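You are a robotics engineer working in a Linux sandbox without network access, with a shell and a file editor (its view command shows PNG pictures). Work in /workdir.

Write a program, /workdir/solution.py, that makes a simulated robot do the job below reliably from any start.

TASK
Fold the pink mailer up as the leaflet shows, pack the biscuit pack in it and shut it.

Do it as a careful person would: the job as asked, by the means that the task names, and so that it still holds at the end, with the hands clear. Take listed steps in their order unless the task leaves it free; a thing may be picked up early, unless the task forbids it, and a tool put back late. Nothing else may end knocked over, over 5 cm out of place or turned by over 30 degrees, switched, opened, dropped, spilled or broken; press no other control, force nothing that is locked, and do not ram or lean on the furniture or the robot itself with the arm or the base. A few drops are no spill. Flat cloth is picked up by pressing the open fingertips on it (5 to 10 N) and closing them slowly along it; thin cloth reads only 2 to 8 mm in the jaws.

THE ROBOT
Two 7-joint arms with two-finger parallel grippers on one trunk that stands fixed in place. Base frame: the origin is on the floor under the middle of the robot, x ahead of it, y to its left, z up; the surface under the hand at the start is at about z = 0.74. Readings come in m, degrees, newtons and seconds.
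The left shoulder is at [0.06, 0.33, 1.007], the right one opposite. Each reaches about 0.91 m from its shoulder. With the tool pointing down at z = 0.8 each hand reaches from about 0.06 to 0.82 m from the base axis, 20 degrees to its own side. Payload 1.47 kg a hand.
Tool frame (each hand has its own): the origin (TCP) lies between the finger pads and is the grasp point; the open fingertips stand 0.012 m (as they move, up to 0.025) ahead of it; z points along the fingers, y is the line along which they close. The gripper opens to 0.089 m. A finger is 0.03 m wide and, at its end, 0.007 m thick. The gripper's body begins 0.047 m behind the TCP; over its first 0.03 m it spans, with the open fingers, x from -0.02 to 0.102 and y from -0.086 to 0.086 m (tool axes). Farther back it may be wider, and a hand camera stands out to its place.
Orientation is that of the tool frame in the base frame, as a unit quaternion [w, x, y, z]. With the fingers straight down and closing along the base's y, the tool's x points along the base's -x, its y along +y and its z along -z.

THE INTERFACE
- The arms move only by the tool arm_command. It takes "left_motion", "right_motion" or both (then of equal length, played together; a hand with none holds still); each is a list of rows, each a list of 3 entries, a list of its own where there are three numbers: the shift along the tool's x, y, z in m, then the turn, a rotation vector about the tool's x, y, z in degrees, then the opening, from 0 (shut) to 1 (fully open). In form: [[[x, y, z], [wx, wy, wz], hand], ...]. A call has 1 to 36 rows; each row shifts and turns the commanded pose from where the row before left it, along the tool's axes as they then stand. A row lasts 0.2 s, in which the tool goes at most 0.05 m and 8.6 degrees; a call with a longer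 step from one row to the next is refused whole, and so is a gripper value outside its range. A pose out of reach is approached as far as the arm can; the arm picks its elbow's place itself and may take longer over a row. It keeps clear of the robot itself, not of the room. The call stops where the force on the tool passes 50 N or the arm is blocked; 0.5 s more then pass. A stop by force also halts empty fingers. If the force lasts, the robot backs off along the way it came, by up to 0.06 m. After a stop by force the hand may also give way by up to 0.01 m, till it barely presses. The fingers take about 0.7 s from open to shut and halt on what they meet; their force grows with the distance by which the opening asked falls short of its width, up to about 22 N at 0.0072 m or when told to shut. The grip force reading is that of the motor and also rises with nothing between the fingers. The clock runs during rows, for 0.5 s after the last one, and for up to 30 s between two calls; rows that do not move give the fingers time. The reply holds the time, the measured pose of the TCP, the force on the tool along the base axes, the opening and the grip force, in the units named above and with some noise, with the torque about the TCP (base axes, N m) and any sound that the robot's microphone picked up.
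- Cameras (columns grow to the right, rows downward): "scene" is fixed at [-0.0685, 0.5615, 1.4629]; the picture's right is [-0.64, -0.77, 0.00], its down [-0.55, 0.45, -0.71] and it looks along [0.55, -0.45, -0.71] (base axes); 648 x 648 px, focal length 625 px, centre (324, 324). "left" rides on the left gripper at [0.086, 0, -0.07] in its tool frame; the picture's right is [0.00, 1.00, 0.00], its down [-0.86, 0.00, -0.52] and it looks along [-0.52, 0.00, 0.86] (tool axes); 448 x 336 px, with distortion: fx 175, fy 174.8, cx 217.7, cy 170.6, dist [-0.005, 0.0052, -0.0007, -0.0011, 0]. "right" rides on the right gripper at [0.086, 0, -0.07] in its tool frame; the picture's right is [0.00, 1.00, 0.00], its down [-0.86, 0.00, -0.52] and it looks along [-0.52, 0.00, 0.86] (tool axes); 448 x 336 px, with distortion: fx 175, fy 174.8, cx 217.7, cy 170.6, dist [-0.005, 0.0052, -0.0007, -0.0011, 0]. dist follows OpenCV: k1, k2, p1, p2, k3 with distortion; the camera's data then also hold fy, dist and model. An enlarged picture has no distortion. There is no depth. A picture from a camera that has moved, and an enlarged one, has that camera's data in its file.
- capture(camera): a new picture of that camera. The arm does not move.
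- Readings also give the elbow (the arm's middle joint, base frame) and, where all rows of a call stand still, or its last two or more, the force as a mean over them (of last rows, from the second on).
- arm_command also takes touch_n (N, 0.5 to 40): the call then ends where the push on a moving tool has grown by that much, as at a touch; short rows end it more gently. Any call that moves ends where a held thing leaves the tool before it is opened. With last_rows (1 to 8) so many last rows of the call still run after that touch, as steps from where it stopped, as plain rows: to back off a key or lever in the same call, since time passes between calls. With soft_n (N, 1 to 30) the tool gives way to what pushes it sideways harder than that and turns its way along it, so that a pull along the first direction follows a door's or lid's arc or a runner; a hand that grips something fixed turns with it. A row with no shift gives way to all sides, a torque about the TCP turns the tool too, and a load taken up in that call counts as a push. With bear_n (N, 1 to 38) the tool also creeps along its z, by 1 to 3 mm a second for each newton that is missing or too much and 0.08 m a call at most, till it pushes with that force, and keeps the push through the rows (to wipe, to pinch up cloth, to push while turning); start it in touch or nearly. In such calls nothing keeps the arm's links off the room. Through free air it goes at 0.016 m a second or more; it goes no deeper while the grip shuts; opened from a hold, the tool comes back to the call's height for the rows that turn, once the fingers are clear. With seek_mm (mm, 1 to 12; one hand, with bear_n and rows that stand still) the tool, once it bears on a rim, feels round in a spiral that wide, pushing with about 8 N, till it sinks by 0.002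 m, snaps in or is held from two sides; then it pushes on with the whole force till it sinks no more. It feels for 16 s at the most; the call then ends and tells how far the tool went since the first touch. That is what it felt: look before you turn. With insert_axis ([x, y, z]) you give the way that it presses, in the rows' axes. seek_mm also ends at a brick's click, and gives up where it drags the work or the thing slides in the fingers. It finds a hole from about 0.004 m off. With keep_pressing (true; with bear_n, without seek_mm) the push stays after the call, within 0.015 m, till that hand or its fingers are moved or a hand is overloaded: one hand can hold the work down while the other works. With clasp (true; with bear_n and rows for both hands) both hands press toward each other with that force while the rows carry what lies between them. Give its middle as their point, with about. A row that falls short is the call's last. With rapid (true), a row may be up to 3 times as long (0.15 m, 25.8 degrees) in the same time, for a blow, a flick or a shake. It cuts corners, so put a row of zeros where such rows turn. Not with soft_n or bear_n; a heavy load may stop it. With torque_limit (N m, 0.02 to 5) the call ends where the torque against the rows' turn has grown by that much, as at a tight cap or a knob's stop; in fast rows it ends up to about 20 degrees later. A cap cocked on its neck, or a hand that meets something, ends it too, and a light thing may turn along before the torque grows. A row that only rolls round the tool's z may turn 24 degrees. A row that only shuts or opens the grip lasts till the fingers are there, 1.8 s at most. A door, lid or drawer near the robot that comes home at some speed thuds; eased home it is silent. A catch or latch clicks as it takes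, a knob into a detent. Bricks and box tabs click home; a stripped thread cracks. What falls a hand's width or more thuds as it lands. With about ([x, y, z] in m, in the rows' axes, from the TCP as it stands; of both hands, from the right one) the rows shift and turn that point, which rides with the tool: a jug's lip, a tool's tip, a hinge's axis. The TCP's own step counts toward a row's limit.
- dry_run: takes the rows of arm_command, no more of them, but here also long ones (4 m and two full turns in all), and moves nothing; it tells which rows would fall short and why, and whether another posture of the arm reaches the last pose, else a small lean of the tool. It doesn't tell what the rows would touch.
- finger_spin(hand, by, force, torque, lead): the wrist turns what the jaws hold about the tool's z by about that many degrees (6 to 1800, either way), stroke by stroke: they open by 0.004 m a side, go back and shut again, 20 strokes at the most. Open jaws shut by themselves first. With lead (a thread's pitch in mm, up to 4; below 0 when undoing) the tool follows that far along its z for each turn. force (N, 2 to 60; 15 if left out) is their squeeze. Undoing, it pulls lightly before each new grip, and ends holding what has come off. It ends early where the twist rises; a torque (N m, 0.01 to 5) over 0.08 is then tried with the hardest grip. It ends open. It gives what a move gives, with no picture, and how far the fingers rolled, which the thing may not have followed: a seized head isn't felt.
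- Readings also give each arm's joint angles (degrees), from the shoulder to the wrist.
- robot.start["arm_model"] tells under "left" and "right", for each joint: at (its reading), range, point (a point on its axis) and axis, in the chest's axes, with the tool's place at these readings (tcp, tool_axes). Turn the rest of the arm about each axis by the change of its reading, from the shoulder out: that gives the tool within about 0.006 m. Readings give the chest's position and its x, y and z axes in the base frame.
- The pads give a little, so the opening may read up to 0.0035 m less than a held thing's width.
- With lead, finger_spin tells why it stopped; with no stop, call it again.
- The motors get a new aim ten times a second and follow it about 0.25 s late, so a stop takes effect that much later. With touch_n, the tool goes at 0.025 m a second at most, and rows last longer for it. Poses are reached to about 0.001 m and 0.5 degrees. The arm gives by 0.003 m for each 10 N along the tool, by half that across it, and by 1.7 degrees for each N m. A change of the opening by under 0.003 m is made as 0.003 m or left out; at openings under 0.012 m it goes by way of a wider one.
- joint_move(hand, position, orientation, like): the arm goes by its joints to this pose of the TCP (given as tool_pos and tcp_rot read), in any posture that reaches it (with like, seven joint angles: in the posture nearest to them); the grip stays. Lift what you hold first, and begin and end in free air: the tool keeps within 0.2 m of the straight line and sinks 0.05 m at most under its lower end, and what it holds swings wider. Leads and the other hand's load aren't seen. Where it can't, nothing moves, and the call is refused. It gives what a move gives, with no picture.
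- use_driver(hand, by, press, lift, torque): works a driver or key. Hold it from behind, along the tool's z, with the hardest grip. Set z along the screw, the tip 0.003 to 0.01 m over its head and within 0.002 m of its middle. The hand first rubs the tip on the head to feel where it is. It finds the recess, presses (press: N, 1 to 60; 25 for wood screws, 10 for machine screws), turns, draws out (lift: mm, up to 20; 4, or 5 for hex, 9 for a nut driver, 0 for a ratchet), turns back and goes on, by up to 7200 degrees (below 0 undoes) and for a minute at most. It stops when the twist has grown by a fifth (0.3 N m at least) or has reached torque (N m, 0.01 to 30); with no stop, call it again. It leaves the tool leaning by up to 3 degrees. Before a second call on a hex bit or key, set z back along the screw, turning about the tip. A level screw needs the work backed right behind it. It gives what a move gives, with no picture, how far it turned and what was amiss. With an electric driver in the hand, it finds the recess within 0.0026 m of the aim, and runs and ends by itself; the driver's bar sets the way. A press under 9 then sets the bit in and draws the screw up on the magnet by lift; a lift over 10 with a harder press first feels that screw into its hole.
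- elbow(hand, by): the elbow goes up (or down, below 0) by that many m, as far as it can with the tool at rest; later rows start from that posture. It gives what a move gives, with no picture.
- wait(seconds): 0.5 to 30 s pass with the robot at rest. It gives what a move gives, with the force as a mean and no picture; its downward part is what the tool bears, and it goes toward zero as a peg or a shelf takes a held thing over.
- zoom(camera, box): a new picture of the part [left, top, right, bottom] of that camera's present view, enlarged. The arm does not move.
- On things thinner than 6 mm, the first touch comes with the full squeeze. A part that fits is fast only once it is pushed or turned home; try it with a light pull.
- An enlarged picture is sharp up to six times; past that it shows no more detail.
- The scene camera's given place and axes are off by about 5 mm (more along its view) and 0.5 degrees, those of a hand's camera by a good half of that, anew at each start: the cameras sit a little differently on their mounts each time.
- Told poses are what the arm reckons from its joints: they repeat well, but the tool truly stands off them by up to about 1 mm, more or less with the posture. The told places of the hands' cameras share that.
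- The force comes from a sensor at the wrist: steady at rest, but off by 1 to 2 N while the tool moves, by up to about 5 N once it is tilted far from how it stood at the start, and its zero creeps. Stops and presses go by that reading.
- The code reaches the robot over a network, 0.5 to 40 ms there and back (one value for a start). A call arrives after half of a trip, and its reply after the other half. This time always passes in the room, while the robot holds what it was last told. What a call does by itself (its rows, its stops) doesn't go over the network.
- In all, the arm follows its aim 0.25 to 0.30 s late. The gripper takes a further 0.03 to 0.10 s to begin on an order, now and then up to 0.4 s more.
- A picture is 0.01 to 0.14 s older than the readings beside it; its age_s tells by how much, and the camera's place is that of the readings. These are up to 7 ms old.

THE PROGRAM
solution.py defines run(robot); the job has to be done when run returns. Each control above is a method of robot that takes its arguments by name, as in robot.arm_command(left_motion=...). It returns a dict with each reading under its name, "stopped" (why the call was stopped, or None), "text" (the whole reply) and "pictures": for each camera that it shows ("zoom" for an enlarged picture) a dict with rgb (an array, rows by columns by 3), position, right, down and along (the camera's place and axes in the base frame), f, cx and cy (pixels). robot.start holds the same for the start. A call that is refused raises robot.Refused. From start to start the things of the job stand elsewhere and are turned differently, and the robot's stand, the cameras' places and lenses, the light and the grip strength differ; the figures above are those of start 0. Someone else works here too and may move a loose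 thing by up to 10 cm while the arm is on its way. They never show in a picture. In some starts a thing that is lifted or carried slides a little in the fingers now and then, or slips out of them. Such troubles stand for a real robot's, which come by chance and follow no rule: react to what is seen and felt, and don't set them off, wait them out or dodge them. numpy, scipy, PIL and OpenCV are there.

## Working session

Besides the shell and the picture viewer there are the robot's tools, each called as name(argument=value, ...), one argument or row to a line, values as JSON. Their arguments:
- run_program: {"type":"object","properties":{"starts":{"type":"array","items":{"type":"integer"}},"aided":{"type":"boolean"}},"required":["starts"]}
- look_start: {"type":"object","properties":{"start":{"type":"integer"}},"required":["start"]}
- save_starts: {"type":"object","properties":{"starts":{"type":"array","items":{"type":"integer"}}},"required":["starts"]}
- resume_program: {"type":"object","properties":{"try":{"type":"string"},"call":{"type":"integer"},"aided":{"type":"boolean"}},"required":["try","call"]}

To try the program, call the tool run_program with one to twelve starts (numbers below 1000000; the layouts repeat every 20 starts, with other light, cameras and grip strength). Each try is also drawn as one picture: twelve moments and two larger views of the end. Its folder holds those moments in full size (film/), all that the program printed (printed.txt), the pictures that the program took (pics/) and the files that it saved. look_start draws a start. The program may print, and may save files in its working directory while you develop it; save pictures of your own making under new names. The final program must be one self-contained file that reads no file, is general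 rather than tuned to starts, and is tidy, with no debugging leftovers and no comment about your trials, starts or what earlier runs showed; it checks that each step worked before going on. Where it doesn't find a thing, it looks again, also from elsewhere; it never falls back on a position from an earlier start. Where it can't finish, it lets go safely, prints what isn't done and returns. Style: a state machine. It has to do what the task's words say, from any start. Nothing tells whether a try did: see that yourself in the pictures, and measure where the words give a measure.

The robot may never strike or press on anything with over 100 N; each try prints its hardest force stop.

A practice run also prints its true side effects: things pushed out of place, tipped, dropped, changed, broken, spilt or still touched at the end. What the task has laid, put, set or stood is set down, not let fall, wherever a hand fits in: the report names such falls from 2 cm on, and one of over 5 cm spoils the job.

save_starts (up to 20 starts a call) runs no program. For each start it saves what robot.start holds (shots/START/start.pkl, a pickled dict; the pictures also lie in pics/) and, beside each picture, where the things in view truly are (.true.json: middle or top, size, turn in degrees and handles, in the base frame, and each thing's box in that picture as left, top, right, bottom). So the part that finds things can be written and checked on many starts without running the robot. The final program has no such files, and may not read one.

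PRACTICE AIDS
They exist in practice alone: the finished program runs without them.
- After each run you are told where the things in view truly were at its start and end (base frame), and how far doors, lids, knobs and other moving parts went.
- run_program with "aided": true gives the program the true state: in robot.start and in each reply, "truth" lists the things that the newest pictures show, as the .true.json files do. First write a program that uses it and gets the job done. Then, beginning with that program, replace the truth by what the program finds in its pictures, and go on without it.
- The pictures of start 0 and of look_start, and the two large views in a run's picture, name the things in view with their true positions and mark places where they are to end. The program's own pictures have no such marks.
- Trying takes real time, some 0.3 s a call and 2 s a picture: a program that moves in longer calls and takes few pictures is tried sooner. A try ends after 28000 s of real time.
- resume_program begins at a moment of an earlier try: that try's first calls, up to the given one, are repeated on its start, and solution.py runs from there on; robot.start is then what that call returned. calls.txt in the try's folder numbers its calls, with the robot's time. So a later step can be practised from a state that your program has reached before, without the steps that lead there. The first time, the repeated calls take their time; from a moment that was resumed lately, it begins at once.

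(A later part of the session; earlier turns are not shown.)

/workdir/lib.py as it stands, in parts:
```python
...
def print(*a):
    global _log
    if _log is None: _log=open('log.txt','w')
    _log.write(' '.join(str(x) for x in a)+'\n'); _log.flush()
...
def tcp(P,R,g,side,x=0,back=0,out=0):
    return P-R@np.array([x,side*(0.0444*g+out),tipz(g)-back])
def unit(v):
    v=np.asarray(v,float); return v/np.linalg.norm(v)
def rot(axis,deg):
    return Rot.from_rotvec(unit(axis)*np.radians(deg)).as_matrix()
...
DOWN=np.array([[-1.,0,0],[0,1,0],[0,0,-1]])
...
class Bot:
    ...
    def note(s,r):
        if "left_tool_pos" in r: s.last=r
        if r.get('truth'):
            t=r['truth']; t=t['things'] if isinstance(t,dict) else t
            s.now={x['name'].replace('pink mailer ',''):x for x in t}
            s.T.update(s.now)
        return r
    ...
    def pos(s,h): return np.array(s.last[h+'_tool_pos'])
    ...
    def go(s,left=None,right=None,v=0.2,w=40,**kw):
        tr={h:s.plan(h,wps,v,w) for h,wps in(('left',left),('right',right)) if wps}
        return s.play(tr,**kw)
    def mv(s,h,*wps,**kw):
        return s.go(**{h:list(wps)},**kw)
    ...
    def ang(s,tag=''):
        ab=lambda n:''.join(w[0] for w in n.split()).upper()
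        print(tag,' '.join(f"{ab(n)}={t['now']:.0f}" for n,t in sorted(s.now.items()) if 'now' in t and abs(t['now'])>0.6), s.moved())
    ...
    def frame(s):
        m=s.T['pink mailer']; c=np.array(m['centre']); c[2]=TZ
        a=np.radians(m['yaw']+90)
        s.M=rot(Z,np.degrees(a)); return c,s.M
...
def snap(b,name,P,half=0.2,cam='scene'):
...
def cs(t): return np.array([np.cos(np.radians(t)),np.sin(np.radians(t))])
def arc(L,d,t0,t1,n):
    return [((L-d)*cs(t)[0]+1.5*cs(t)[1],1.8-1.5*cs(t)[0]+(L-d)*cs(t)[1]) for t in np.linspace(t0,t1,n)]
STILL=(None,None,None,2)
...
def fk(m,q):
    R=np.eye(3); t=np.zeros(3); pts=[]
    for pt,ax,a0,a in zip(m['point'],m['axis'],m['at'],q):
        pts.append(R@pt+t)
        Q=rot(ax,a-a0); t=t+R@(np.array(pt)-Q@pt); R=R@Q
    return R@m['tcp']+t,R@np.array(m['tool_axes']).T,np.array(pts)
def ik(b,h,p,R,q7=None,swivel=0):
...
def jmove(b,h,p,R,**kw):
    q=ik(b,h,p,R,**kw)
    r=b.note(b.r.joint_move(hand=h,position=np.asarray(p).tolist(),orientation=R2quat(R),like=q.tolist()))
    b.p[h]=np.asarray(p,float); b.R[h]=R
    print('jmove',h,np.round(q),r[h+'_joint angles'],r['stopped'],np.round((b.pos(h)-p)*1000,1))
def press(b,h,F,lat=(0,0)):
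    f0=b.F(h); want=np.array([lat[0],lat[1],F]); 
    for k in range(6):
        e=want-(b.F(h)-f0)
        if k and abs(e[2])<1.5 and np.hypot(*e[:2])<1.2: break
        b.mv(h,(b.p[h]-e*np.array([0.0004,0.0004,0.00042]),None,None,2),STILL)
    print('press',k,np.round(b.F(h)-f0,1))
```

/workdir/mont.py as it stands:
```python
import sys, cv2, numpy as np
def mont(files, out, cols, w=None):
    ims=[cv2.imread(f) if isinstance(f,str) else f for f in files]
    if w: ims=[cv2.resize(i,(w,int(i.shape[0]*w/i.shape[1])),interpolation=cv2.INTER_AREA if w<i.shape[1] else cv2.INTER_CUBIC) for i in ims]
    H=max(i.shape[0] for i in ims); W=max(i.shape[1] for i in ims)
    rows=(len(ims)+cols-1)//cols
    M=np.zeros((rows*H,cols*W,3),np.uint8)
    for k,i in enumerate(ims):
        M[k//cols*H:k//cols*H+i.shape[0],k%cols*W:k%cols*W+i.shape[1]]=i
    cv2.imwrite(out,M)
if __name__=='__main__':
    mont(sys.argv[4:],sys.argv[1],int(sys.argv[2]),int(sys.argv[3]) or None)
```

```bash
cd /workdir
cat > e.py <<'E'
def run(robot):
    b=Bot(robot); c,M=b.frame()
    W=lambda u,v,z:c+M@np.array([u,v,z])/1000
    RL=M@rot(Y,25)@rot(Z,180)@DOWN; R=M@rot(Z,90)@DOWN
    jmove(b,'left',W(20,150,200),RL); jmove(b,'right',W(-100,-150,200),R)
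    V=-35
    b.go(left=[(W(8,V,80),RL,0.5),(W(8,V,32),)],right=[(W(-130,V,80),R,0)])
    press(b,'left',28)
    b.note(robot.capture(camera='scene'))
    L=52.7; N=8
    def C(e,z): return tcp(W(-52.5-e,V,z),R,0,-1,out=0.0065)
    b.mv('right',(C(62,20),R,0),(C(62,3),),STILL)
    z=3; f0=b.F('right')
    for k in range(8):
        z-=1 if k else 2; b.mv('right',(C(62,z),),STILL); f=(b.F('right')-f0)[2]
        if f>0.6: break
    z+=f*0.4-0.2
    d=N*0.6
    b.mv('right',(C(L-d,z),None,None,4),STILL)
    for k in range(2):
        f=-(M.T@b.F('right'))[0]
        if f>N*.85: break
        d+=min(3,(N-f)*.8); b.mv('right',(C(L-d,z),),STILL)
    def rep(tag):
        F=M.T@(b.F('right')-f0); p=M.T@(b.pos('right')-C(0,z))*1000; t=b.T['front wall']['now']
        print(tag,np.round(F,1),np.round(p,1),t,'M %.3f'%(-F[2]*-p[0]/1000-F[0]*(p[2])/1000))
        return F
    for t in (6,10,14,17,20,23,26,30,35,40,46,52,60,68,74):
        e,zz=arc(L,0,t,t,1)[0]
        b.mv('right',(C(e-d,z+zz+2),None,None,2),STILL)
        F=rep(t)
        if np.linalg.norm(F)<1: return
        if t>=23: d=max(2,d*.8)
    b.mv('right',(C(12,35),),(C(1.5,35),),STILL,v=0.05); rep('slide')
    b.mv('right',(C(10,35),),STILL,v=0.05); rep('back')
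    b.mv('right',(C(20,35),),STILL,v=0.05); rep('back')
    b.mv('right',(C(42,35),),STILL,v=0.1); rep('rel')
    b.mv('left',(W(8,V,60),),(W(40,V,60),),(W(40,V,25),))
    R=M@rot(Y,-25)@rot(Z,90)@DOWN
    b.mv('right',(C(60,35),R,0))
    for k,(e,h) in enumerate([(-25,27),(-32,16),(-32,8),(-32,5),(-32,2)]):
        b.mv('right',*([(C(0,35),),(C(-25,27),)] if k else [(C(0,35),)]),(C(e,h),R),STILL,v=0.05); rep('e %d'%e)
        if k==3: snap(b,'s0',W(-30,-60,0),0.12)
        b.mv('right',(C(-25,27),),(C(0,35),),(C(42,35),),v=0.1); b.ang('  rel')
E
cat lib.py e.py > solution.py
```

```text
(no output)
```

run_program(
  starts=[19],
  aided=true,
)

```text
start 19: the program ran to its end; ended at 31 s after 17 calls; force stops 0; side effects: mailer is still touched; picture: runs/019_start19/film.png
truly, at the start (base frame, m): pink mailer middle [0.385, 0.194, 0.741], turned -94.0 degrees; biscuit pack middle [0.545, -0.118, 0.75], turned 140.0 degrees; pink mailer inside top [0.389, 0.194, 0.743], turned -94.0 degrees; pink mailer left inner wall middle [0.397, 0.373, 0.741], turned to 0.0 degrees (shut 90.0, open 0.0); pink mailer left wall top middle [0.395, 0.344, 0.741], turned to 0.0 degrees (shut 90.0, open 0.0); pink mailer left back ear middle [0.47, 0.301, 0.741], turned to 0.0 degrees (shut 90.0, open 0.0); pink mailer left outer wall middle [0.393, 0.314, 0.741], turned to -0.0 degrees (shut 90.0, open 0.0); pink mailer left lid wing middle [0.548, 0.285, 0.741], turned to 0.0 degrees (shut 90.0, open 0.0); pink mailer left front ear middle [0.315, 0.312, 0.741], turned to -0.0 degrees (shut 90.0, open 0.0); pink mailer right inner wall middle [0.373, 0.015, 0.741], turned to 0.0 degrees (shut 90.0, open 0.0); pink mailer back wall middle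 [0.464, 0.189, 0.741], turned to -0.0 degrees (shut 90.0, open 0.0); pink mailer right wall top middle [0.375, 0.045, 0.741], turned to 0.0 degrees (shut 90.0, open 0.0); pink mailer lid middle [0.541, 0.184, 0.741], turned to -0.0 degrees (shut 90.0, open 0.0); pink mailer right outer wall middle [0.377, 0.074, 0.741], turned to -0.0 degrees (shut 90.0, open 0.0); pink mailer right back ear middle [0.455, 0.077, 0.741], turned to 0.0 degrees (shut 90.0, open 0.0); pink mailer tuck flap middle [0.615, 0.179, 0.741], turned to -0.0 degrees (shut 90.0, open 0.0)
truly, at the end (base frame, m): pink mailer middle [0.385, 0.194, 0.741], turned -94.0 degrees; pink mailer inside top [0.389, 0.194, 0.743], turned -94.0 degrees; pink mailer front wall middle [0.307, 0.199, 0.741], turned to 0.0 degrees (shut 90.0, open 0.0); pink mailer back wall middle [0.464, 0.189, 0.741], turned to 0.0 degrees (shut 90.0, open 0.0); pink mailer right outer wall middle [0.377, 0.074, 0.741], turned to 0.0 degrees (shut 90.0, open 0.0); pink mailer right front ear middle [0.3, 0.087, 0.741], turned to 0.0 degrees (shut 90.0, open 0.0); pink mailer right back ear middle [0.455, 0.077, 0.741], turned to 0.0 degrees (shut 90.0, open 0.0); pink mailer right wall top middle [0.375, 0.044, 0.742], turned to -0.0 degrees (shut 90.0, open 0.0); pink mailer right inner wall middle [0.374, 0.015, 0.742], turned to -0.0 degrees (shut 90.0, open 0.0); pink mailer left front ear middle [0.315, 0.312, 0.742], turned to 0.0 degrees (shut 90.0, open 0.0); pink mailer lid middle [0.541, 0.184, 0.742], turned to -0.0 degrees (shut 90.0, open 0.0); pink mailer left outer wall middle [0.393, 0.314, 0.741], turned to 0.0 degrees (shut 90.0, open 0.0); pink mailer right lid wing middle [0.536, 0.083, 0.742], turned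 to 0.0 degrees (shut 90.0, open 0.0); pink mailer left back ear middle [0.47, 0.301, 0.742], turned to 0.0 degrees (shut 90.0, open 0.0); pink mailer left wall top middle [0.395, 0.344, 0.742], turned to -0.0 degrees (shut 90.0, open 0.0); pink mailer left lid wing middle [0.549, 0.285, 0.742], turned to -0.0 degrees (shut 90.0, open 0.0)
truly, parts that move: pink mailer left inner wall turns from 90 (shut) to 0 (open) degrees: 0 at the start, 0 to 0 on the way, 0 at the end; pink mailer left wall top turns from 90 (shut) to 0 (open) degrees: 0 at the start, 0 to 0 on the way, -0 at the end; pink mailer left back ear turns from 90 (shut) to 0 (open) degrees: 0 at the start, 0 to 0 on the way, 0 at the end; pink mailer left outer wall turns from 90 (shut) to 0 (open) degrees: -0 at the start, -0 to -0 on the way, 0 at the end; pink mailer left lid wing turns from 90 (shut) to 0 (open) degrees: 0 at the start, 0 to 0 on the way, -0 at the end; pink mailer left front ear turns from 90 (shut) to 0 (open) degrees: -0 at the start, -0 to -0 on the way, 0 at the end; pink mailer right inner wall turns from 90 (shut) to 0 (open) degrees: 0 at the start, 0 to 0 on the way, -0 at the end; pink mailer back wall turns from 90 (shut) to 0 (open) degrees: -0 at the start, -0 to -0 on the way, 0 at the end
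```

```bash
cd /workdir; ./L
```

```text
jmove left [-1. 1. -0. 119. -2. 85. -4.] [-21.2, 0.6, 20.7, 119.4, -2.1, 84.9, -3.7] None [0.4 -0.2 -0.2]
jmove right [58. -4. 3. 126. 0. 58. 154.] [48.8, -4.4, 11.6, 126.4, 1.0, 58.0, 153.7] None [-0.2 -0. -0.4]
press 5 [-1.5 0.1 28.7]|6 [-6. 0.8 -1. ] [-50.4 -0.3 6.2] 6.6 M 0.088|10 [0.3 0. -0.1] [-45.3 -0.2 11.6] 0.0 M 0.001|
```

```bash
cd /workdir; python3 - <<'E'
s=open('e.py').read()
s=s.replace("N=8\n","N=12\n    R=M@rot(Y,-5)@rot(Z,90)@DOWN\n").replace("def C(e,z): return tcp(W(-52.5-e,V,z),R,0,-1,out=0.0065)","def C(e,z): return tcp(W(-52.5-e,V,z),R,.5,1)").replace("(C(62,20),R,0)","(C(62,20),R,.5)")
s=s.replace("(6,10,14,17,20,23,26,30,35,40,46,52,60,68,74)","(6,9,12,15,18,21,24,27,30,35,40,46,52)").replace("if t>=23","if t>=27")
a=s.index("    b.mv('right',(C(12,35),)")
s=s[:a]
open('e.py','w').write(s)
E
cat lib.py e.py > solution.py
```

```text
(no output)
```

run_program(
  starts=[19],
  aided=true,
)

```text
start 19: the program ran to its end; ended at 42 s after 25 calls; force stops 0; side effects: mailer is still touched; picture: runs/020_start19/film.png
truly, at the start (base frame, m): pink mailer middle [0.385, 0.194, 0.741], turned -94.0 degrees; biscuit pack middle [0.545, -0.118, 0.75], turned 140.0 degrees; pink mailer inside top [0.389, 0.194, 0.743], turned -94.0 degrees; pink mailer left inner wall middle [0.397, 0.373, 0.741], turned to 0.0 degrees (shut 90.0, open 0.0); pink mailer left wall top middle [0.395, 0.344, 0.741], turned to 0.0 degrees (shut 90.0, open 0.0); pink mailer left back ear middle [0.47, 0.301, 0.741], turned to 0.0 degrees (shut 90.0, open 0.0); pink mailer left outer wall middle [0.393, 0.314, 0.741], turned to -0.0 degrees (shut 90.0, open 0.0); pink mailer left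 lid wing middle [0.548, 0.285, 0.741], turned to 0.0 degrees (shut 90.0, open 0.0); pink mailer left front ear middle [0.315, 0.312, 0.741], turned to -0.0 degrees (shut 90.0, open 0.0); pink mailer right inner wall middle [0.373, 0.015, 0.741], turned to 0.0 degrees (shut 90.0, open 0.0); pink mailer back wall middle [0.464, 0.189, 0.741], turned to -0.0 degrees (shut 90.0, open 0.0); pink mailer right wall top middle [0.375, 0.045, 0.741], turned to 0.0 degrees (shut 90.0, open 0.0); pink mailer lid middle [0.541, 0.184, 0.741], turned to -0.0 degrees (shut 90.0, open 0.0); pink mailer right outer wall middle [0.377, 0.074, 0.741], turned to -0.0 degrees (shut 90.0, open 0.0); pink mailer right back ear middle [0.455, 0.077, 0.741], turned to 0.0 degrees (shut 90.0, open 0.0); pink mailer tuck flap middle [0.615, 0.179, 0.741], turned to -0.0 degrees (shut 90.0, open 0.0)
truly, at the end (base frame, m): pink mailer middle [0.386, 0.194, 0.741], turned -94.0 degrees; pink mailer inside top [0.39, 0.194, 0.743], turned -94.0 degrees; pink mailer front wall middle [0.307, 0.199, 0.745], turned to 7.8 degrees (shut 90.0, open 0.0); pink mailer back wall middle [0.465, 0.189, 0.741], turned to 0.0 degrees (shut 90.0, open 0.0); pink mailer right outer wall middle [0.378, 0.074, 0.741], turned to 0.0 degrees (shut 90.0, open 0.0); pink mailer right front ear middle [0.301, 0.086, 0.745], turned to 0.0 degrees (shut 90.0, open 0.0); pink mailer right back ear middle [0.456, 0.077, 0.742], turned to 0.0 degrees (shut 90.0, open 0.0); pink mailer right wall top middle [0.376, 0.044, 0.742], turned to -0.0 degrees (shut 90.0, open 0.0); pink mailer right inner wall middle [0.374, 0.015, 0.742], turned to -0.0 degrees (shut 90.0, open 0.0); pink mailer left front ear middle [0.316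, 0.311, 0.745], turned to 0.0 degrees (shut 90.0, open 0.0); pink mailer lid middle [0.542, 0.184, 0.742], turned to -0.0 degrees (shut 90.0, open 0.0); pink mailer left outer wall middle [0.393, 0.314, 0.741], turned to 0.0 degrees (shut 90.0, open 0.0); pink mailer right lid wing middle [0.536, 0.083, 0.742], turned to 0.0 degrees (shut 90.0, open 0.0); pink mailer left back ear middle [0.47, 0.301, 0.742], turned to 0.0 degrees (shut 90.0, open 0.0); pink mailer left wall top middle [0.395, 0.343, 0.742], turned to -0.0 degrees (shut 90.0, open 0.0); pink mailer left lid wing middle [0.549, 0.285, 0.742], turned to -0.0 degrees (shut 90.0, open 0.0)
truly, parts that move: pink mailer left inner wall turns from 90 (shut) to 0 (open) degrees: 0 at the start, 0 to 0 on the way, 0 at the end; pink mailer left wall top turns from 90 (shut) to 0 (open) degrees: 0 at the start, 0 to 0 on the way, -0 at the end; pink mailer left back ear turns from 90 (shut) to 0 (open) degrees: 0 at the start, 0 to 0 on the way, 0 at the end; pink mailer left outer wall turns from 90 (shut) to 0 (open) degrees: -0 at the start, -0 to -0 on the way, 0 at the end; pink mailer left lid wing turns from 90 (shut) to 0 (open) degrees: 0 at the start, 0 to 0 on the way, -0 at the end; pink mailer left front ear turns from 90 (shut) to 0 (open) degrees: -0 at the start, -0 to -0 on the way, 0 at the end; pink mailer right inner wall turns from 90 (shut) to 0 (open) degrees: 0 at the start, 0 to 0 on the way, -0 at the end; pink mailer back wall turns from 90 (shut) to 0 (open) degrees: -0 at the start, -0 to -0 on the way, 0 at the end
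```

```bash
cd /workdir; ./L
```

```text
jmove left [-1. 1. -0. 119. -2. 85. -4.] [-21.2, 0.6, 20.7, 119.4, -2.1, 84.9, -3.7] None [0.4 -0.2 -0.2]
jmove right [58. -4. 3. 126. 0. 58. 154.] [47.1, -4.3, 13.3, 126.3, 1.2, 58.0, 153.6] None [-0.2 0.6 -0.3]
press 5 [0.4 0.3 25.5]|6 [-11.1 0.2 -1. ] [-49.2 0.3 4.9] 5.5 M 0.103|9 [-11.1 0.5 -1.2] [-49. 0.2 7.4] 8.0 M 0.140|12 [-11.3 0.4 -1.6] [-48.2 0.2 10.1] 10.9 M 0.190|15 [-10.9 0.4 -2. ] [-47.7 0.3 12.6] 13.8 M 0.232|18 [-10.8 0.6 -1.6] [-46.6 0.2 15.7] 17.5 M 0.243|21 [-9.8 0.7 -1.5] [-45.5 0.1 18.7] 20.5 M 0.251|24 [-9.4 0.3 -0.7] [-44.6 0.3 21.5] 23.8 M 0.234|27 [-9.6 0. -0.6] [-43. 0.2 24.1] 27.0 M 0.257|30 [-0. 0.3 0. ] [-36.5 0. 29.2] 7.8 M 0.001|
```

```bash
cd /workdir
python3 - <<'E'
import pickle,numpy as np
st=pickle.load(open('shots/19/start.pkl','rb'))
for h in('left','right'):
    m=st['arm_model'][h]
    print(h,{k:np.round(v,3).tolist() for k,v in m.items()})
print([k for k in st])
E
cat runs/020_start19/calls.txt | head -8 | cut -c1-200
```

```text
1 4.0 s joint_move
2 10.6 s joint_move
3 12.8 s arm_command
4 14.7 s arm_command
5 16.1 s arm_command
6 17.4 s arm_command
7 18.8 s arm_command
8 20.1 s arm_commandTraceback (most recent call last):
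  File "<stdin>", line 5, in <module>
    return _wrapfunc(a, 'round', decimals=decimals, out=out)
    return _wrapit(obj, method, *args, **kwds)
    result = getattr(arr, method)(*args, **kwds)
numpy._core._exceptions._UFuncOutputCastingError: Cannot cast ufunc 'multiply' output from dtype('float64') to dtype('bool') with casting rule 'same_kind'
```

```bash
cd /workdir; python3 - <<'E'
import pickle,numpy as np
st=pickle.load(open('shots/19/start.pkl','rb'))
for h in('left','right'):
    m=st['arm_model'][h]
    print(h,m)
print([k for k in st])
for s in range(20):
    st=pickle.load(open(f'shots/{s}/start.pkl','rb'))
    print(s,st['left_tool_pos'],st['right_tool_pos'],np.round(st['left_joint angles']),np.round(st['right_joint angles']),st['chest position'][2])
E
```

```text
left {'at': [-68.04, -12.41, 49.3, 114.37, 9.76, 74.04, 157.9], 'range': [[-175.0, 175.0], [-116.0, 118.0], [-175.0, 175.0], [-3.0, 181.0], [-175.0, 175.0], [-95.0, 178.0], [-175.0, 175.0]], 'point': [[0.06, 0.33, 0.0], [0.06, 0.33, 0.0], [0.0365, 0.2716, 0.2862], [0.0859, 0.2877, 0.2935], [0.4153, 0.4075, 0.2726], [0.4153, 0.4075, 0.2726], [0.4857, 0.4361, 0.1756]], 'axis': [[0.0, 0.0, -1.0], [-0.9275, 0.3739, 0.0], [0.0804, 0.1993, -0.9766], [-0.328, 0.9305, 0.1629], [-0.8905, -0.3621, 0.2753], [-0.3767, 0.9263, -0.0001], [0.0003, 0.0002, 1.0]], 'slides': [False, False, False, False, False, False, False], 'tcp': [0.4856, 0.4361, 0.0258], 'tool_axes': [[-1.0, -0.0005, 0.0003], [-0.0005, 1.0, -0.0002], [-0.0003, -0.0002, -1.0]]}
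right {'at': [35.79, -9.63, 3.37, 102.75, 0.55, 86.88, -140.9], 'range': [[-175.0, 175.0], [-116.0, 118.0], [-175.0, 175.0], [-3.0, 181.0], [-175.0, 175.0], [-95.0, 178.0], [-175.0, 175.0]], 'point': [[0.06, -0.33, 0.0], [0.06, -0.33, 0.0], [0.0203, -0.3586, 0.2889], [0.0604, -0.3259, 0.2976], [0.3287, -0.1071, 0.3562], [0.3287, -0.1071, 0.3562], [0.3876, -0.0592, 0.2592]], 'axis': [[0.0, 0.0, 1.0], [-0.5848, 0.8112, 0.0], [-0.1356, -0.0978, 0.9859], [-0.6308, 0.7759, -0.0098], [0.7751, 0.6295, -0.0548], [-0.6304, 0.7762, -0.0003], [-0.0001, -0.0005, -1.0]], 'slides': [False, False, False, False, False, False, False], 'tcp': [0.3876, -0.0593, 0.1094], 'tool_axes': [[-1.0, 0.0003, 0.0001], [0.0003, 1.0, -0.0005], [-0.0001, -0.0005, -1.0]]}
['stopped', 'text', 'clock', 'left_tool_pos', 'left_tcp_rot', 'left_contact_force', 'left_wrist_torque', 'left_width', 'left_gripper_force', 'left_joint angles', 'left_elbow', 'right_tool_pos', 'right_tcp_rot', 'right_contact_force', 'right_wrist_torque', 'right_width', 'right_gripper_force', 'right_joint angles', 'right_elbow', 'chest position', 'chest axes', 'pictures', 'arm_model']
0 [0.412, 0.3401, 1.0739] [0.4547, -0.0864, 0.9999] [-60. -37.  42. 122.  24.  88. 155.] [  28.   -2.    4.  114.    0.   68. -148.] 1.007
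1 [0.3913, 0.2471, 1.0763] [0.456, -0.079, 0.9871] [  82.  -45.  -45.  122.  -30.   93. -135.] [  27.   -1.    6.  115.    0.   66. -148.] 1.0071
2 [0.3744, 0.2721, 1.0829] [0.4755, -0.1194, 1.043] [  52.  -37.  -29.  126.  -17.   88. -151.] [  22.   -3.    5.  107.    0.   75. -153.] 1.0072
3 [0.4517, 0.2705, 1.0556] [0.4495, -0.1109, 1.0041] [  69.  -27.  -49.  118.  -20.   81. -153.] [  29.   -6.    0.  117.    0.   69. -151.] 1.007
4 [0.3949, 0.2421, 1.0697] [0.4606, -0.0423, 1.1237] [  76.  -40.  -43.  123.  -26.   88. -138.] [  25.    4.   12.   86.   -1.   90. -144.] 1.0071
5 [0.3846, 0.2574, 1.0879] [0.4603, -0.0492, 1.1032] [  73.  -42.  -40.  122.  -26.   92. -140.] [  28.    3.    8.   92.   -0.   86. -145.] 1.0071
6 [0.3925, 0.298, 1.0745] [0.4531, -0.0924, 0.9873] [  79.  -51.  -46.  123.  -34.   96. -138.] [  25.   -3.    6.  117.    0.   66. -149.] 1.0069
7 [0.4214, 0.1918, 1.069] [0.5705, -0.3086, 1.0119] [  72.  -25.  -41.  118.  -16.   82. -144.] [ 113.  -40.  -88.   99.  -40.   85. -149.] 1.0069
8 [0.4433, 0.1329, 1.0645] [0.412, -0.2114, 1.0751] [  56.  -11.  -26.  111.   -5.   78. -149.] [  79.  -33.  -45.  119.  -23.   86. -139.] 1.0068
9 [0.4438, 0.2621, 1.0316] [0.4321, -0.1656, 1.0612] [  51.  -22.  -35.  124.  -13.   75. -158.] [  85.  -24.  -50.  116.  -19.   81. -140.] 1.0071
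10 [0.4588, 0.2843, 0.9919] [0.5143, -0.2097, 0.9886] [  77.  -31.  -59.  126.  -28.   73. -150.] [ -71.   26.   97.  113.  -27.   72. -144.] 1.0072
11 [0.3845, 0.2576, 1.0821] [0.4354, -0.1567, 1.0047] [  69.  -40.  -39.  123.  -24.   90. -142.] [  83.  -21.  -52.  123.  -17.   71. -141.] 1.0068
12 [0.4386, 0.2679, 1.0663] [0.4483, -0.1148, 1.0112] [  67.  -29.  -45.  119.  -20.   83. -152.] [  37.   -6.   -7.  117.   -1.   70. -150.] 1.007
13 [0.4209, 0.3288, 1.0766] [0.3838, -0.077, 1.0691] [-57. -34.  42. 120.  22.  87. 158.] [  44.  -13.   -5.  114.   -1.   79. -141.] 1.0071
14 [0.3869, 0.2533, 1.0822] [0.436, -0.1552, 1.0273] [  80.  -45.  -44.  122.  -29.   94. -136.] [  83.  -21.  -50.  120.  -16.   75. -141.] 1.007
15 [0.4206, 0.3283, 1.0315] [0.3848, -0.0722, 1.0734] [  75.  -48.  -53.  126.  -36.   88. -145.] [  37.  -12.    2.  113.    0.   80. -142.] 1.007
16 [0.5386, 0.34, 0.9924] [0.4476, -0.1176, 1.0367] [ 101.  -42.  -81.  109.  -42.   82. -150.] [  43.   -7.  -13.  113.   -2.   74. -150.] 1.0072
17 [0.4359, 0.3473, 1.0438] [0.4507, -0.1061, 1.0452] [-56. -29.  42. 124.  20.  79. 159.] [  30.   -6.   -0.  110.    0.   75. -150.] 1.007
18 [0.484, 0.3165, 1.0083] [0.4481, -0.1157, 0.9971] [  75.  -26.  -63.  120.  -24.   74. -158.] [  33.   -6.   -4.  119.   -0.   67. -151.] 1.0069
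19 [0.4856, 0.4363, 1.0327] [0.3876, -0.0591, 1.1165] [-68. -12.  49. 114.  10.  74. 158.] [  36.  -10.    3.  103.    0.   87. -141.] 1.0069
```

```bash
cd /workdir; cat > t.py <<'E'
import pickle,numpy as np
from lib import *
import builtins; print=builtins.print
st=pickle.load(open('shots/19/start.pkl','rb'))
class B: model=st['arm_model']; chest=np.array(st['chest position'])
pickle.dump(st['arm_model'],open('model.pkl','wb'))
def jac(m,q,p):
    P0=fk(m,q)[0]; J=[]
    for k in range(7):
        d=np.zeros(7); d[k]=0.01
        P,Q,_=fk(m,q+d); J.append((P+Q[:,2]*p-P0-fk(m,q)[1][:,2]*p)/np.radians(0.01))
    return np.array(J).T
def fr(x,y,h): return np.array([x,y,.74]),rot(Z,h)
D=[]
c,M=fr(.385,.194,-4); W=lambda u,v,z:c+M@np.array([u,v,z])/1000
D.append(('left',W(22,65,28),M@rot(Z,180)@DOWN,M,[-1.1,-.4,27],[6.8,-1.3,12.9]))
D.append(('left',W(22,-35,31),M@rot(Y,12)@rot(Z,180)@DOWN,M,[-2.1,.4,28.8],[7.7,-1.8,14]))
D.append(('right',W(-110,-35,24),M@rot(Z,90)@DOWN,M,[-9.2,-2,4.6],[-6.2,.1,.5]))
D.append(('right',W(-110,-35,24),M@rot(Z,90)@DOWN,M,[-7.3,-1.5,4.1],[-4.5,.1,.4]))
D.append(('right',W(-80,-62,24),M@rot(Z,90)@DOWN,M,[-4.1,.6,-1.5],[-3.7,-.9,-2.6]))
c,M=fr(.39,.118,-11)
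D.append(('left',W(28,60,29),M@rot(Z,-90)@DOWN,M,[-.6,.6,20.1],[5.6,-1.5,11.1]))
D.append(('right',W(-110,-45,24),M@rot(Z,90)@DOWN,M,[-6.1,-1.8,1.6],[-4.6,-.6,.1]))
A=[];y=[]
for h,p,R,M,F,e in D:
    q=ik(B,h,p,R); J0=jac(B.model[h],q,0); J1=jac(B.model[h],q,0.024)
    tau=J1.T@(M@F)
    A.append(M.T@J0*tau*1000); y+=e
A=np.vstack(A); y=np.array(y)
for G in (np.ones((7,1)),np.array([[1,1,0,0,0,0,0],[0,0,1,1,1,0,0],[0,0,0,0,0,1,1]]).T,np.array([[1,1,0,0,0,0,0],[0,0,1,1,0,0,0],[0,0,0,0,1,1,1]]).T):
    x=np.linalg.lstsq(A@G,y,rcond=None)[0]; print(1/x); print(np.round((A@G@x-y).reshape(-1,3),1).tolist())
E
python3 t.py
```

```text
[627.3822]
[[3.4, -0.3, -4.0], [0.8, -1.8, -4.8], [-1.8, 2.3, 0.0], [-1.8, 2.1, 0.3], [-0.5, 1.3, 1.2], [2.4, 0.0, -3.2], [0.0, 0.7, -0.7]]
[  273.6286 -1082.1431   111.2671]
[[1.8, -0.0, -1.2], [-2.3, -0.4, -1.0], [-0.5, 1.1, 2.2], [-0.8, 1.1, 2.2], [0.6, 0.6, 0.9], [1.4, 0.2, -0.2], [0.8, 0.2, 0.2]]
[  274.8219 -1027.0519   111.5192]
[[1.5, -0.0, -1.4], [-2.5, -0.5, -1.1], [-1.0, 1.4, 2.2], [-1.2, 1.3, 2.2], [0.4, 0.8, 1.0], [1.2, 0.2, -0.3], [0.6, 0.3, 0.3]]
```

```bash
cd /workdir; cat >> t.py <<'E'
from scipy.optimize import nnls
x=nnls(A,y)[0]; print(x, np.round((A@x-y).reshape(-1,3),1).tolist())
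for lever in (0,0.024):
  A=[]
  for h,p,R,M,F,e in D:
    q=ik(B,h,p,R); J0=jac(B.model[h],q,0); J1=jac(B.model[h],q,lever)
    A.append(np.c_[M.T@J0*(J1.T@(M@F))*1000,np.array(F)])
  A=np.vstack(A); x=nnls(A,y)[0]; print(x, np.round((A@x-y).reshape(-1,3),1).tolist())
E
python3 t.py | tail -3
```

```text
[0.     0.0032 0.0021 0.     0.     0.0045 0.    ] [[2.3, -0.1, -1.5], [-0.4, -1.2, -1.1], [0.2, 1.5, 1.2], [-0.2, 1.4, 1.4], [0.5, 0.8, 0.7], [1.8, 0.1, -0.5], [0.9, 0.5, -0.3]]
[0.     0.0004 0.0014 0.0019 0.     0.     0.     0.2988] [[0.9, -0.0, 0.5], [-1.4, -0.9, -0.2], [-0.1, 0.3, 0.7], [-0.4, 0.4, 0.9], [0.4, 0.9, 1.3], [0.4, 0.5, -0.5], [0.7, -0.3, -0.3]]
[0.     0.0006 0.0014 0.0018 0.     0.     0.     0.2867] [[0.9, -0.0, 0.5], [-1.4, -0.9, -0.3], [-0.1, 0.3, 0.7], [-0.4, 0.4, 0.9], [0.4, 0.9, 1.2], [0.5, 0.4, -0.5], [0.7, -0.3, -0.3]]
```

```bash
cd /workdir; cp lib.py lib0.py; cat >> lib.py <<'E'
# ---------------- mailer-frame helpers (mm, degrees) ----------------
import pickle
def az(a): return np.array([np.cos(np.radians(a)),np.sin(np.radians(a)),0.])
class Job(Bot):
    def __init__(s,robot):
        super().__init__(robot)
        if s.model is None: s.model=pickle.load(open('/workdir/model.pkl','rb'))
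        s.up={}
        if 'pink mailer' not in s.T: s.look()
        s.c,_=s.frame()
    def look(s):
        s.note(s.r.capture(camera='scene'))
    def refind(s):
        s.look(); s.c,_=s.frame()
    def W(s,u,v,z): return s.c+s.M@np.array([u,v,z])/1000
    def U(s,P): return s.M.T@(np.asarray(P)-s.c)*1000
    def aim(s,cam,lean=0,to=0): return s.M@rot(az(to+90),lean)@rot(Z,cam-180)@DOWN
    def at(s,P,R,g,finger=None,out=0,n=1):
        side=0 if finger is None else np.sign(R[:,1]@s.M@az(finger))
        return (tcp(s.W(*P),R,g,side,out=out/1000),R,g,n)
    def f(s,h): return s.M.T@s.F(h)
    def hold(s,h,u,v,R,g,F,z=3,above=60):
        low=abs(R[2,0])*15+abs(R[2,1])*(44.4*g+5)
        s.mv(h,s.at((u,v,z+above),R,g),s.at((u,v,z+low+2),R,g),STILL)
        s.up[h]=s.p[h].copy(); f0=s.F(h)
        r=s.p[h]-s.chest-s.model[h]['point'][0]; r[2]=0; way=(0.27*unit(r)+0.5*Z)/1000
        s.mv(h,(s.p[h]-Z*0.002,),(s.p[h]-Z*0.002-way*F,None,None,3),STILL)
        for k in range(4):
            e=F*Z-(s.F(h)-f0)
            if abs(e[2])<0.12*F and np.hypot(*e[:2])<1.5: break
            s.mv(h,(s.p[h]-way*e[2]-0.0005*e*[1,1,0],None,None,2),STILL)
        print('hold',k,np.round(s.M.T@(s.F(h)-f0),1))
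    def let(s,h,rise=60,v=0.2):
        s.mv(h,(s.up[h]+Z*0.001,None,None,3),(s.up[h]+Z*rise/1000,),v=v)
    def engage(s,h,edge,out,R,N,g=0.5):
        """pad of the outer finger against a card edge lying on the table; returns (depth, z)"""
        n=az(out); C=lambda e,z:s.at(np.array([*edge,0])+n*e+Z*z,R,g,out)
        s.mv(h,C(8,40),C(8,2.5),STILL); f0=s.F(h); z=2.5
        for k in range(8):
            z-=1 if k else 2; s.mv(h,C(8,z),STILL); f=(s.F(h)-f0)[2]
            if f>0.6: break
        z+=f*0.4-0.2; d=N*0.8
        s.mv(h,C(0,z),C(-d,z)[:3]+(3,),STILL)
        for k in range(3):
            f=s.M.T@(s.F(h)-f0)@n
            if f>N*.88: break
            d+=min(3,(N-f)*.8); s.mv(h,C(-d,z),STILL)
        print('engage z %.1f d %.1f'%(z,d),np.round(s.f(h),1)); s.f0=f0
        return d,z
    def rep(s,h,tag=''):
        s.ang('%s F%s'%(tag,np.round(s.f(h),1)))
E
cat > e.py <<'E'
def run(robot):
    b=Job(robot); V=-30
    RL=b.aim(0,15,0); R=b.aim(90,5,180)
    jmove(b,'left',b.W(60,150,200),RL); jmove(b,'right',b.W(-100,-150,200),R)
    # page turn
    b.hold('left',70,V,RL,.5,28)
    d,z=b.engage('right',(-105.2,V),180,R,8); b.look()
    def C(hinge,L,t,d,R,up=1): 
        e,zz=arc(L,0,t,t,1)[0]
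        return b.at((hinge-e+d*cs(t)[0],V,z+zz+up-d*cs(t)[1]*0),R,.5,180)
    for ts,dd in (((2,4,6,8),d),((11,14,17,20),d),((24,28,32,36),d*.6),((41,46,51,55),3)):
        b.mv('right',*[C(52.5,157.7,t,dd,b.aim(90,5+max(0,t-20)*.4,180)) for t in ts],STILL,v=0.05); b.rep('right',ts[-1])
    snap(b,'s0',b.W(0,0,50),0.25)
    b.mv('right',*[C(52.5,157.7,t,1,b.aim(90,19,180)) for t in (45,35,25)],C(52.5,157.7,22,-20,b.aim(90,19,180)),STILL,v=0.1); b.rep('right','rel')
    b.mv('right',b.at((-135,V,100),R,.5,180))
    b.let('left',70,v=0.05); b.refind(); b.ang('let')
    # front wall
    b.hold('left',17,V,RL,.5,28)
    d,z=b.engage('right',(-105.2,V),180,R,14); b.look()
    for ts,dd in (((4,8,12,16),d),((20,24,28,32),d),((38,44,50),d*.75),((57,64,72),d*.5)):
        b.mv('right',*[C(-52.5,52.7,t,dd,b.aim(90,5+max(0,t-30)*.4,180),2) for t in ts],STILL,v=0.03); b.rep('right',ts[-1])
    snap(b,'s1',b.W(0,0,50),0.25)
    R=b.aim(90,22,180)
    b.mv('right',b.at((-62,V,38),R,.5,180),STILL,v=.05); b.rep('right','slide')
    for u in (-70,-78,-86,-100):
        b.mv('right',b.at((u,V,38),R,.5,180),STILL,v=.05); b.rep('right',u)
    R=b.aim(90,30,180)
    b.mv('right',b.at((-100,V,70),R,.5,180),b.at((-110,V,70),R,0,180),b.at((-110,V,35),R,0,180))
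    def P(t,r=40): return b.at((-52.5-r*cs(t)[0]-1.5*cs(t)[1],V,1.5+r*cs(t)[1]-1.5*cs(t)[0]),R,0,0,6.5)
    b.mv('right',P(50),P(70))
    for t in (90,110,130,150,165,172,178,182):
        b.mv('right',P(t),STILL,v=.05); b.rep('right',t)
    snap(b,'s2',b.W(0,0,50),0.25)
    for t in (170,160,145,130,115,100,85):
        b.mv('right',P(t),STILL,v=.05); b.rep('right',t)
    b.mv('right',b.at((-100,V,70),R,0))
    b.let('left'); b.refind(); b.ang('end')
E
cat lib.py e.py > solution.py
```

```text
(no output)
```

run_program(
  starts=[19],
  aided=true,
)

```text
start 19: the program ran to its end; ended at 80 s after 58 calls; force stops 0; side effects: none; picture: runs/021_start19/film.png
truly, at the start (base frame, m): pink mailer middle [0.385, 0.194, 0.741], turned -94.0 degrees; biscuit pack middle [0.545, -0.118, 0.75], turned 140.0 degrees; pink mailer inside top [0.389, 0.194, 0.743], turned -94.0 degrees; pink mailer left inner wall middle [0.397, 0.373, 0.741], turned to 0.0 degrees (shut 90.0, open 0.0); pink mailer left wall top middle [0.395, 0.344, 0.741], turned to 0.0 degrees (shut 90.0, open 0.0); pink mailer left back ear middle [0.47, 0.301, 0.741], turned to 0.0 degrees (shut 90.0, open 0.0); pink mailer left outer wall middle [0.393, 0.314, 0.741], turned to -0.0 degrees (shut 90.0, open 0.0); pink mailer left lid wing middle [0.548, 0.285, 0.741], turned to 0.0 degrees (shut 90.0, open 0.0); pink mailer left front ear middle [0.315, 0.312, 0.741], turned to -0.0 degrees (shut 90.0, open 0.0); pink mailer right inner wall middle [0.373, 0.015, 0.741], turned to 0.0 degrees (shut 90.0, open 0.0); pink mailer back wall middle [0.464, 0.189, 0.741], turned to -0.0 degrees (shut 90.0, open 0.0); pink mailer right wall top middle [0.375, 0.045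, 0.741], turned to 0.0 degrees (shut 90.0, open 0.0); pink mailer lid middle [0.541, 0.184, 0.741], turned to -0.0 degrees (shut 90.0, open 0.0); pink mailer right outer wall middle [0.377, 0.074, 0.741], turned to -0.0 degrees (shut 90.0, open 0.0); pink mailer right back ear middle [0.455, 0.077, 0.741], turned to 0.0 degrees (shut 90.0, open 0.0); pink mailer tuck flap middle [0.615, 0.179, 0.741], turned to -0.0 degrees (shut 90.0, open 0.0)
truly, at the end (base frame, m): pink mailer middle [0.384, 0.195, 0.742], turned -94.0 degrees; biscuit pack middle [0.545, -0.118, 0.75], turned 140.0 degrees; pink mailer inside top [0.388, 0.194, 0.743], turned -94.0 degrees; pink mailer back wall middle [0.463, 0.189, 0.742], turned to 2.2 degrees (shut 90.0, open 0.0); pink mailer right outer wall middle [0.376, 0.075, 0.742], turned to 0.2 degrees (shut 90.0, open 0.0); pink mailer right back ear middle [0.454, 0.077, 0.742], turned to 0.2 degrees (shut 90.0, open 0.0); pink mailer front wall middle [0.306, 0.2, 0.747], turned to 9.2 degrees (shut 90.0, open 0.0); pink mailer right wall top middle [0.374, 0.045, 0.742], turned to -0.0 degrees (shut 90.0, open 0.0); pink mailer right front ear middle [0.3, 0.088, 0.747], turned to 0.0 degrees (shut 90.0, open 0.0); pink mailer lid middle [0.541, 0.184, 0.745], turned to 0.2 degrees (shut 90.0, open 0.0); pink mailer right inner wall middle [0.372, 0.016, 0.742], turned to -0.0 degrees (shut 90.0, open 0.0); pink mailer right lid wing middle [0.534, 0.083, 0.745], turned to 0.3 degrees (shut 90.0, open 0.0); pink mailer left outer wall middle [0.393, 0.314, 0.742], turned to 0.2 degrees (shut 90.0, open 0.0); pink mailer left back ear middle [0.47, 0.302, 0.742], turned to 0.1 degrees (shut 90.0, open 0.0); pink mailer left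 front ear middle [0.315, 0.312, 0.746], turned to -0.0 degrees (shut 90.0, open 0.0); pink mailer left wall top middle [0.395, 0.344, 0.742], turned to -0.0 degrees (shut 90.0, open 0.0)
truly, parts that move: pink mailer left inner wall turns from 90 (shut) to 0 (open) degrees: 0 at the start, 0 to 0 on the way, 0 at the end; pink mailer left wall top turns from 90 (shut) to 0 (open) degrees: 0 at the start, 0 to 0 on the way, -0 at the end; pink mailer left back ear turns from 90 (shut) to 0 (open) degrees: 0 at the start, 0 to 0.1 on the way, 0.1 at the end; pink mailer left outer wall turns from 90 (shut) to 0 (open) degrees: -0 at the start, -0 to 0.2 on the way, 0.2 at the end; pink mailer left lid wing turns from 90 (shut) to 0 (open) degrees: 0 at the start, 0 to 0.1 on the way, 0.1 at the end; pink mailer left front ear turns from 90 (shut) to 0 (open) degrees: -0 at the start, -0 to -0 on the way, -0 at the end; pink mailer right inner wall turns from 90 (shut) to 0 (open) degrees: 0 at the start, 0 to 0 on the way, -0 at the end; pink mailer back wall turns from 90 (shut) to 0 (open) degrees: -0 at the start, -0 to 17.9 on the way, 2.2 at the end
```

```bash
cd /workdir; ./L
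```

```text
jmove left [-1. -1. -0. 120. -1. 75. -4.] [-23.0, -0.5, 22.3, 120.2, -1.0, 75.4, -4.5] None [-0.2 -0.2 -0.2]
jmove right [63. -6. -0. 128. -6. 55. -20.] [56.3, -5.8, 6.1, 128.6, -4.7, 55.2, -20.8] None [0. -0.1 -0.4]
hold 0 [-1.2 -0.4 25.6]
engage z 0.6 d 9.0 [-8.2 -1.2 2. ]|8 F[-6.8 -0.1 0.1] BW=7 FW=3 ROW=1 ((0.386, 0.194, 0.748), -94.0, 7)|20 F[-5.8 0.1 0.4] BW=18 FW=6 ROW=2 ((0.388, 0.194, 0.758), -94.0, 18)|36 F[-0.3 0.2 -0.1] BW=2 ((0.385, 0.194, 0.743), -94.0, 2)|55 F[-0.3 0.5 0. ] BW=2 
rel F[-0.2 0.4 -0.1] BW=2 
STOP stopped in row 5 (left hand): the held thing left the tool; the commanded pose is now the 
let BW=2 ((0.384, 0.194, 0.742), -94.0, 1)
hold 1 [0.1 -0.6 25.8]
engage z 0.6 d 16.7 [-13.3 -3.1 4.3]|16 F[-11.4 -0.1 -1.6] BW=2 FW=16 ((0.386, 0.194, 0.742), -94.0, 0)|32 F[-3. 0.3 -1.4] BW=2 FW=9 ((0.386, 0.194, 0.741), -94.0, 0)|50 F[-2.8 1.4 2.1] BW=2 FW=9 |72 F[-0.4 0.5 0.1] BW=2 FW=9 
slide F[-2.9 0.4 2.5] BW=2 FW=9 |-70 F[-0.4 0.5 0.1] BW=2 FW=9 |-78 F[-0.3 0.5 0.1] BW=2 FW=9 |-86 F[-0.4 0.5 0. ] BW=2 FW=9 |-100 F[-0.3 0.5 0.1] BW=2 FW=9 |90 F[-0.6 0.7 0.1] BW=2 FW=9 |110 F[-0.5 0.7 0. ] BW=2 FW=9 |130 F[-3.9 0.2 1.8] BW=2 FW=9 |150 F[-12. -0.6 10. ] BW=2 FW=9 |165 F[-16. -1.9 15.7] BW=2 FW=9 |172 F[-17.7 -1.4 17.7] BW=2 FW=9 |178 F[-18.9 -1.3 18.7] BW=2 FW=9 |182 F[-19.5 -1.7 19.9] BW=2 FW=9 |170 F[-18.1 0.3 9.5] BW=2 FW=9 |160 F[-15.2 2.3 0.8] BW=2 FW=9 |145 F[-10. 2.1 -2.7] BW=2 FW=9 |130 F[-4. 1.1 -0.8] BW=2 FW=9 |115 F[-0.6 0.7 0.1] BW=2 FW=9 |100 F[-0.8 0.8 0.1] BW=2 FW=9 |85 F[-0.5 0.6 0. ] BW=2 FW=9 
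STOP stopped in row 5 (left hand): the held thing left the tool; the commanded pose is now the 
end BW=2 FW=9 ((0.384, 0.195, 0.742), -94.0, 0)|
```

```bash
cd /workdir; ls runs/021_start19/ runs/021_start19/film; python3 mont.py v/a.png 3 600 runs/021_start19/s0.png runs/021_start19/s1.png runs/021_start19/s2.png
```

```text
runs/021_start19/:
calls.txt
film
film.png
log.txt
pics
printed.txt
s0.png
s1.png
s2.png
solution.py

runs/021_start19/film:
00_0s.png
01_14s.png
02_18s.png
03_29s.png
04_31s.png
05_43s.png
06_43s.png
07_53s.png
08_59s.png
09_70s.png
10_76s.png
11_80s.png
```

View /workdir/v/a.png

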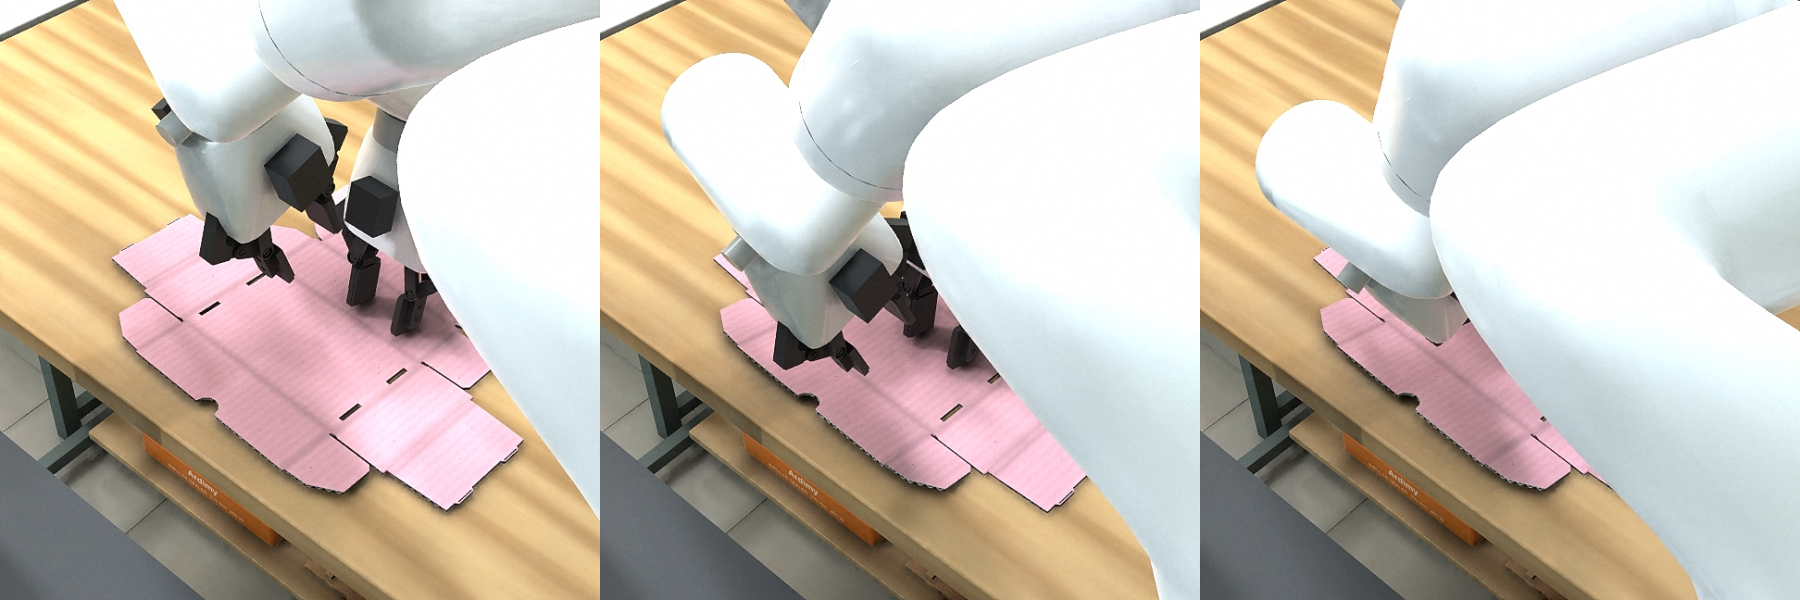

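```bash
cd /workdir; python3 mont.py v/a.png 2 800 runs/021_start19/film/05_43s.png runs/021_start19/film/08_59s.png
```

```text
(no output)
```

View /workdir/v/a.png

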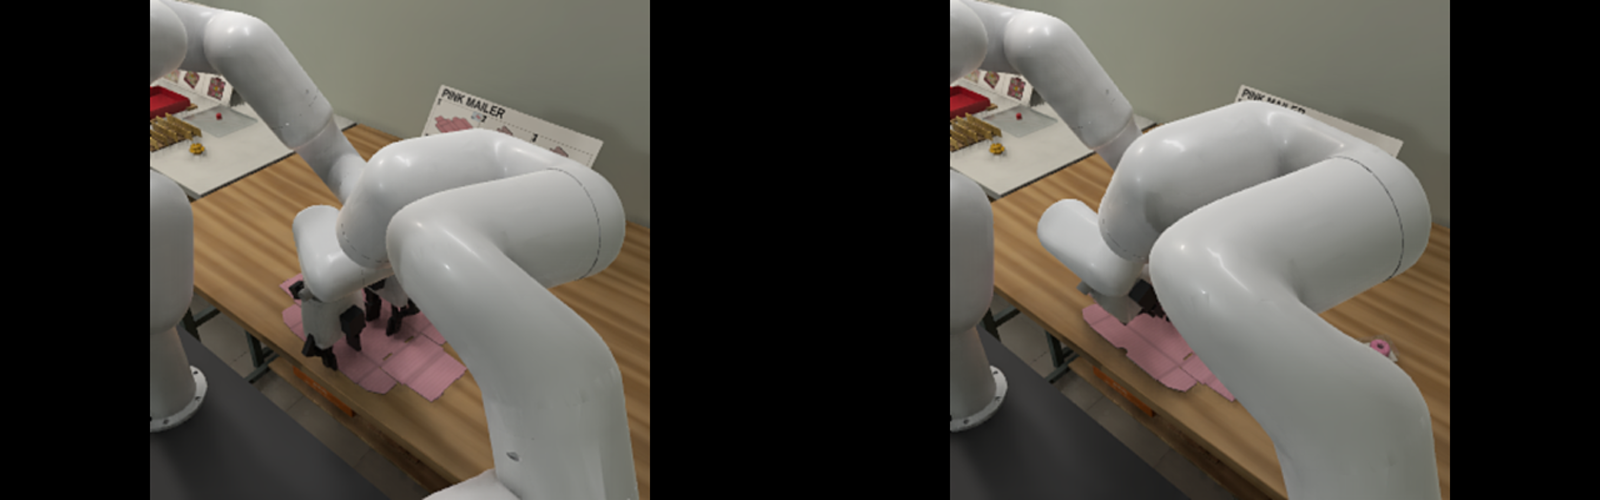

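```bash
cd /workdir; python3 -c "
import cv2
a=cv2.imread('runs/021_start19/s0.png'); print(a.shape); k=a.shape[0]/600
cv2.imwrite('v/a.png',cv2.resize(a[int(80*k):int(400*k),int(150*k):int(470*k)],(900,900),interpolation=cv2.INTER_CUBIC))"; grep -n "def aim" -A2 solution.py; head -c 1500 runs/021_start19/printed.txt
```

```text
(648, 648, 3)
160:    def aim(s,cam,lean=0,to=0): return s.M@rot(az(to+90),lean)@rot(Z,cam-180)@DOWN
161-    def at(s,P,R,g,finger=None,out=0,n=1):
162-        side=0 if finger is None else np.sign(R[:,1]@s.M@az(finger))
```

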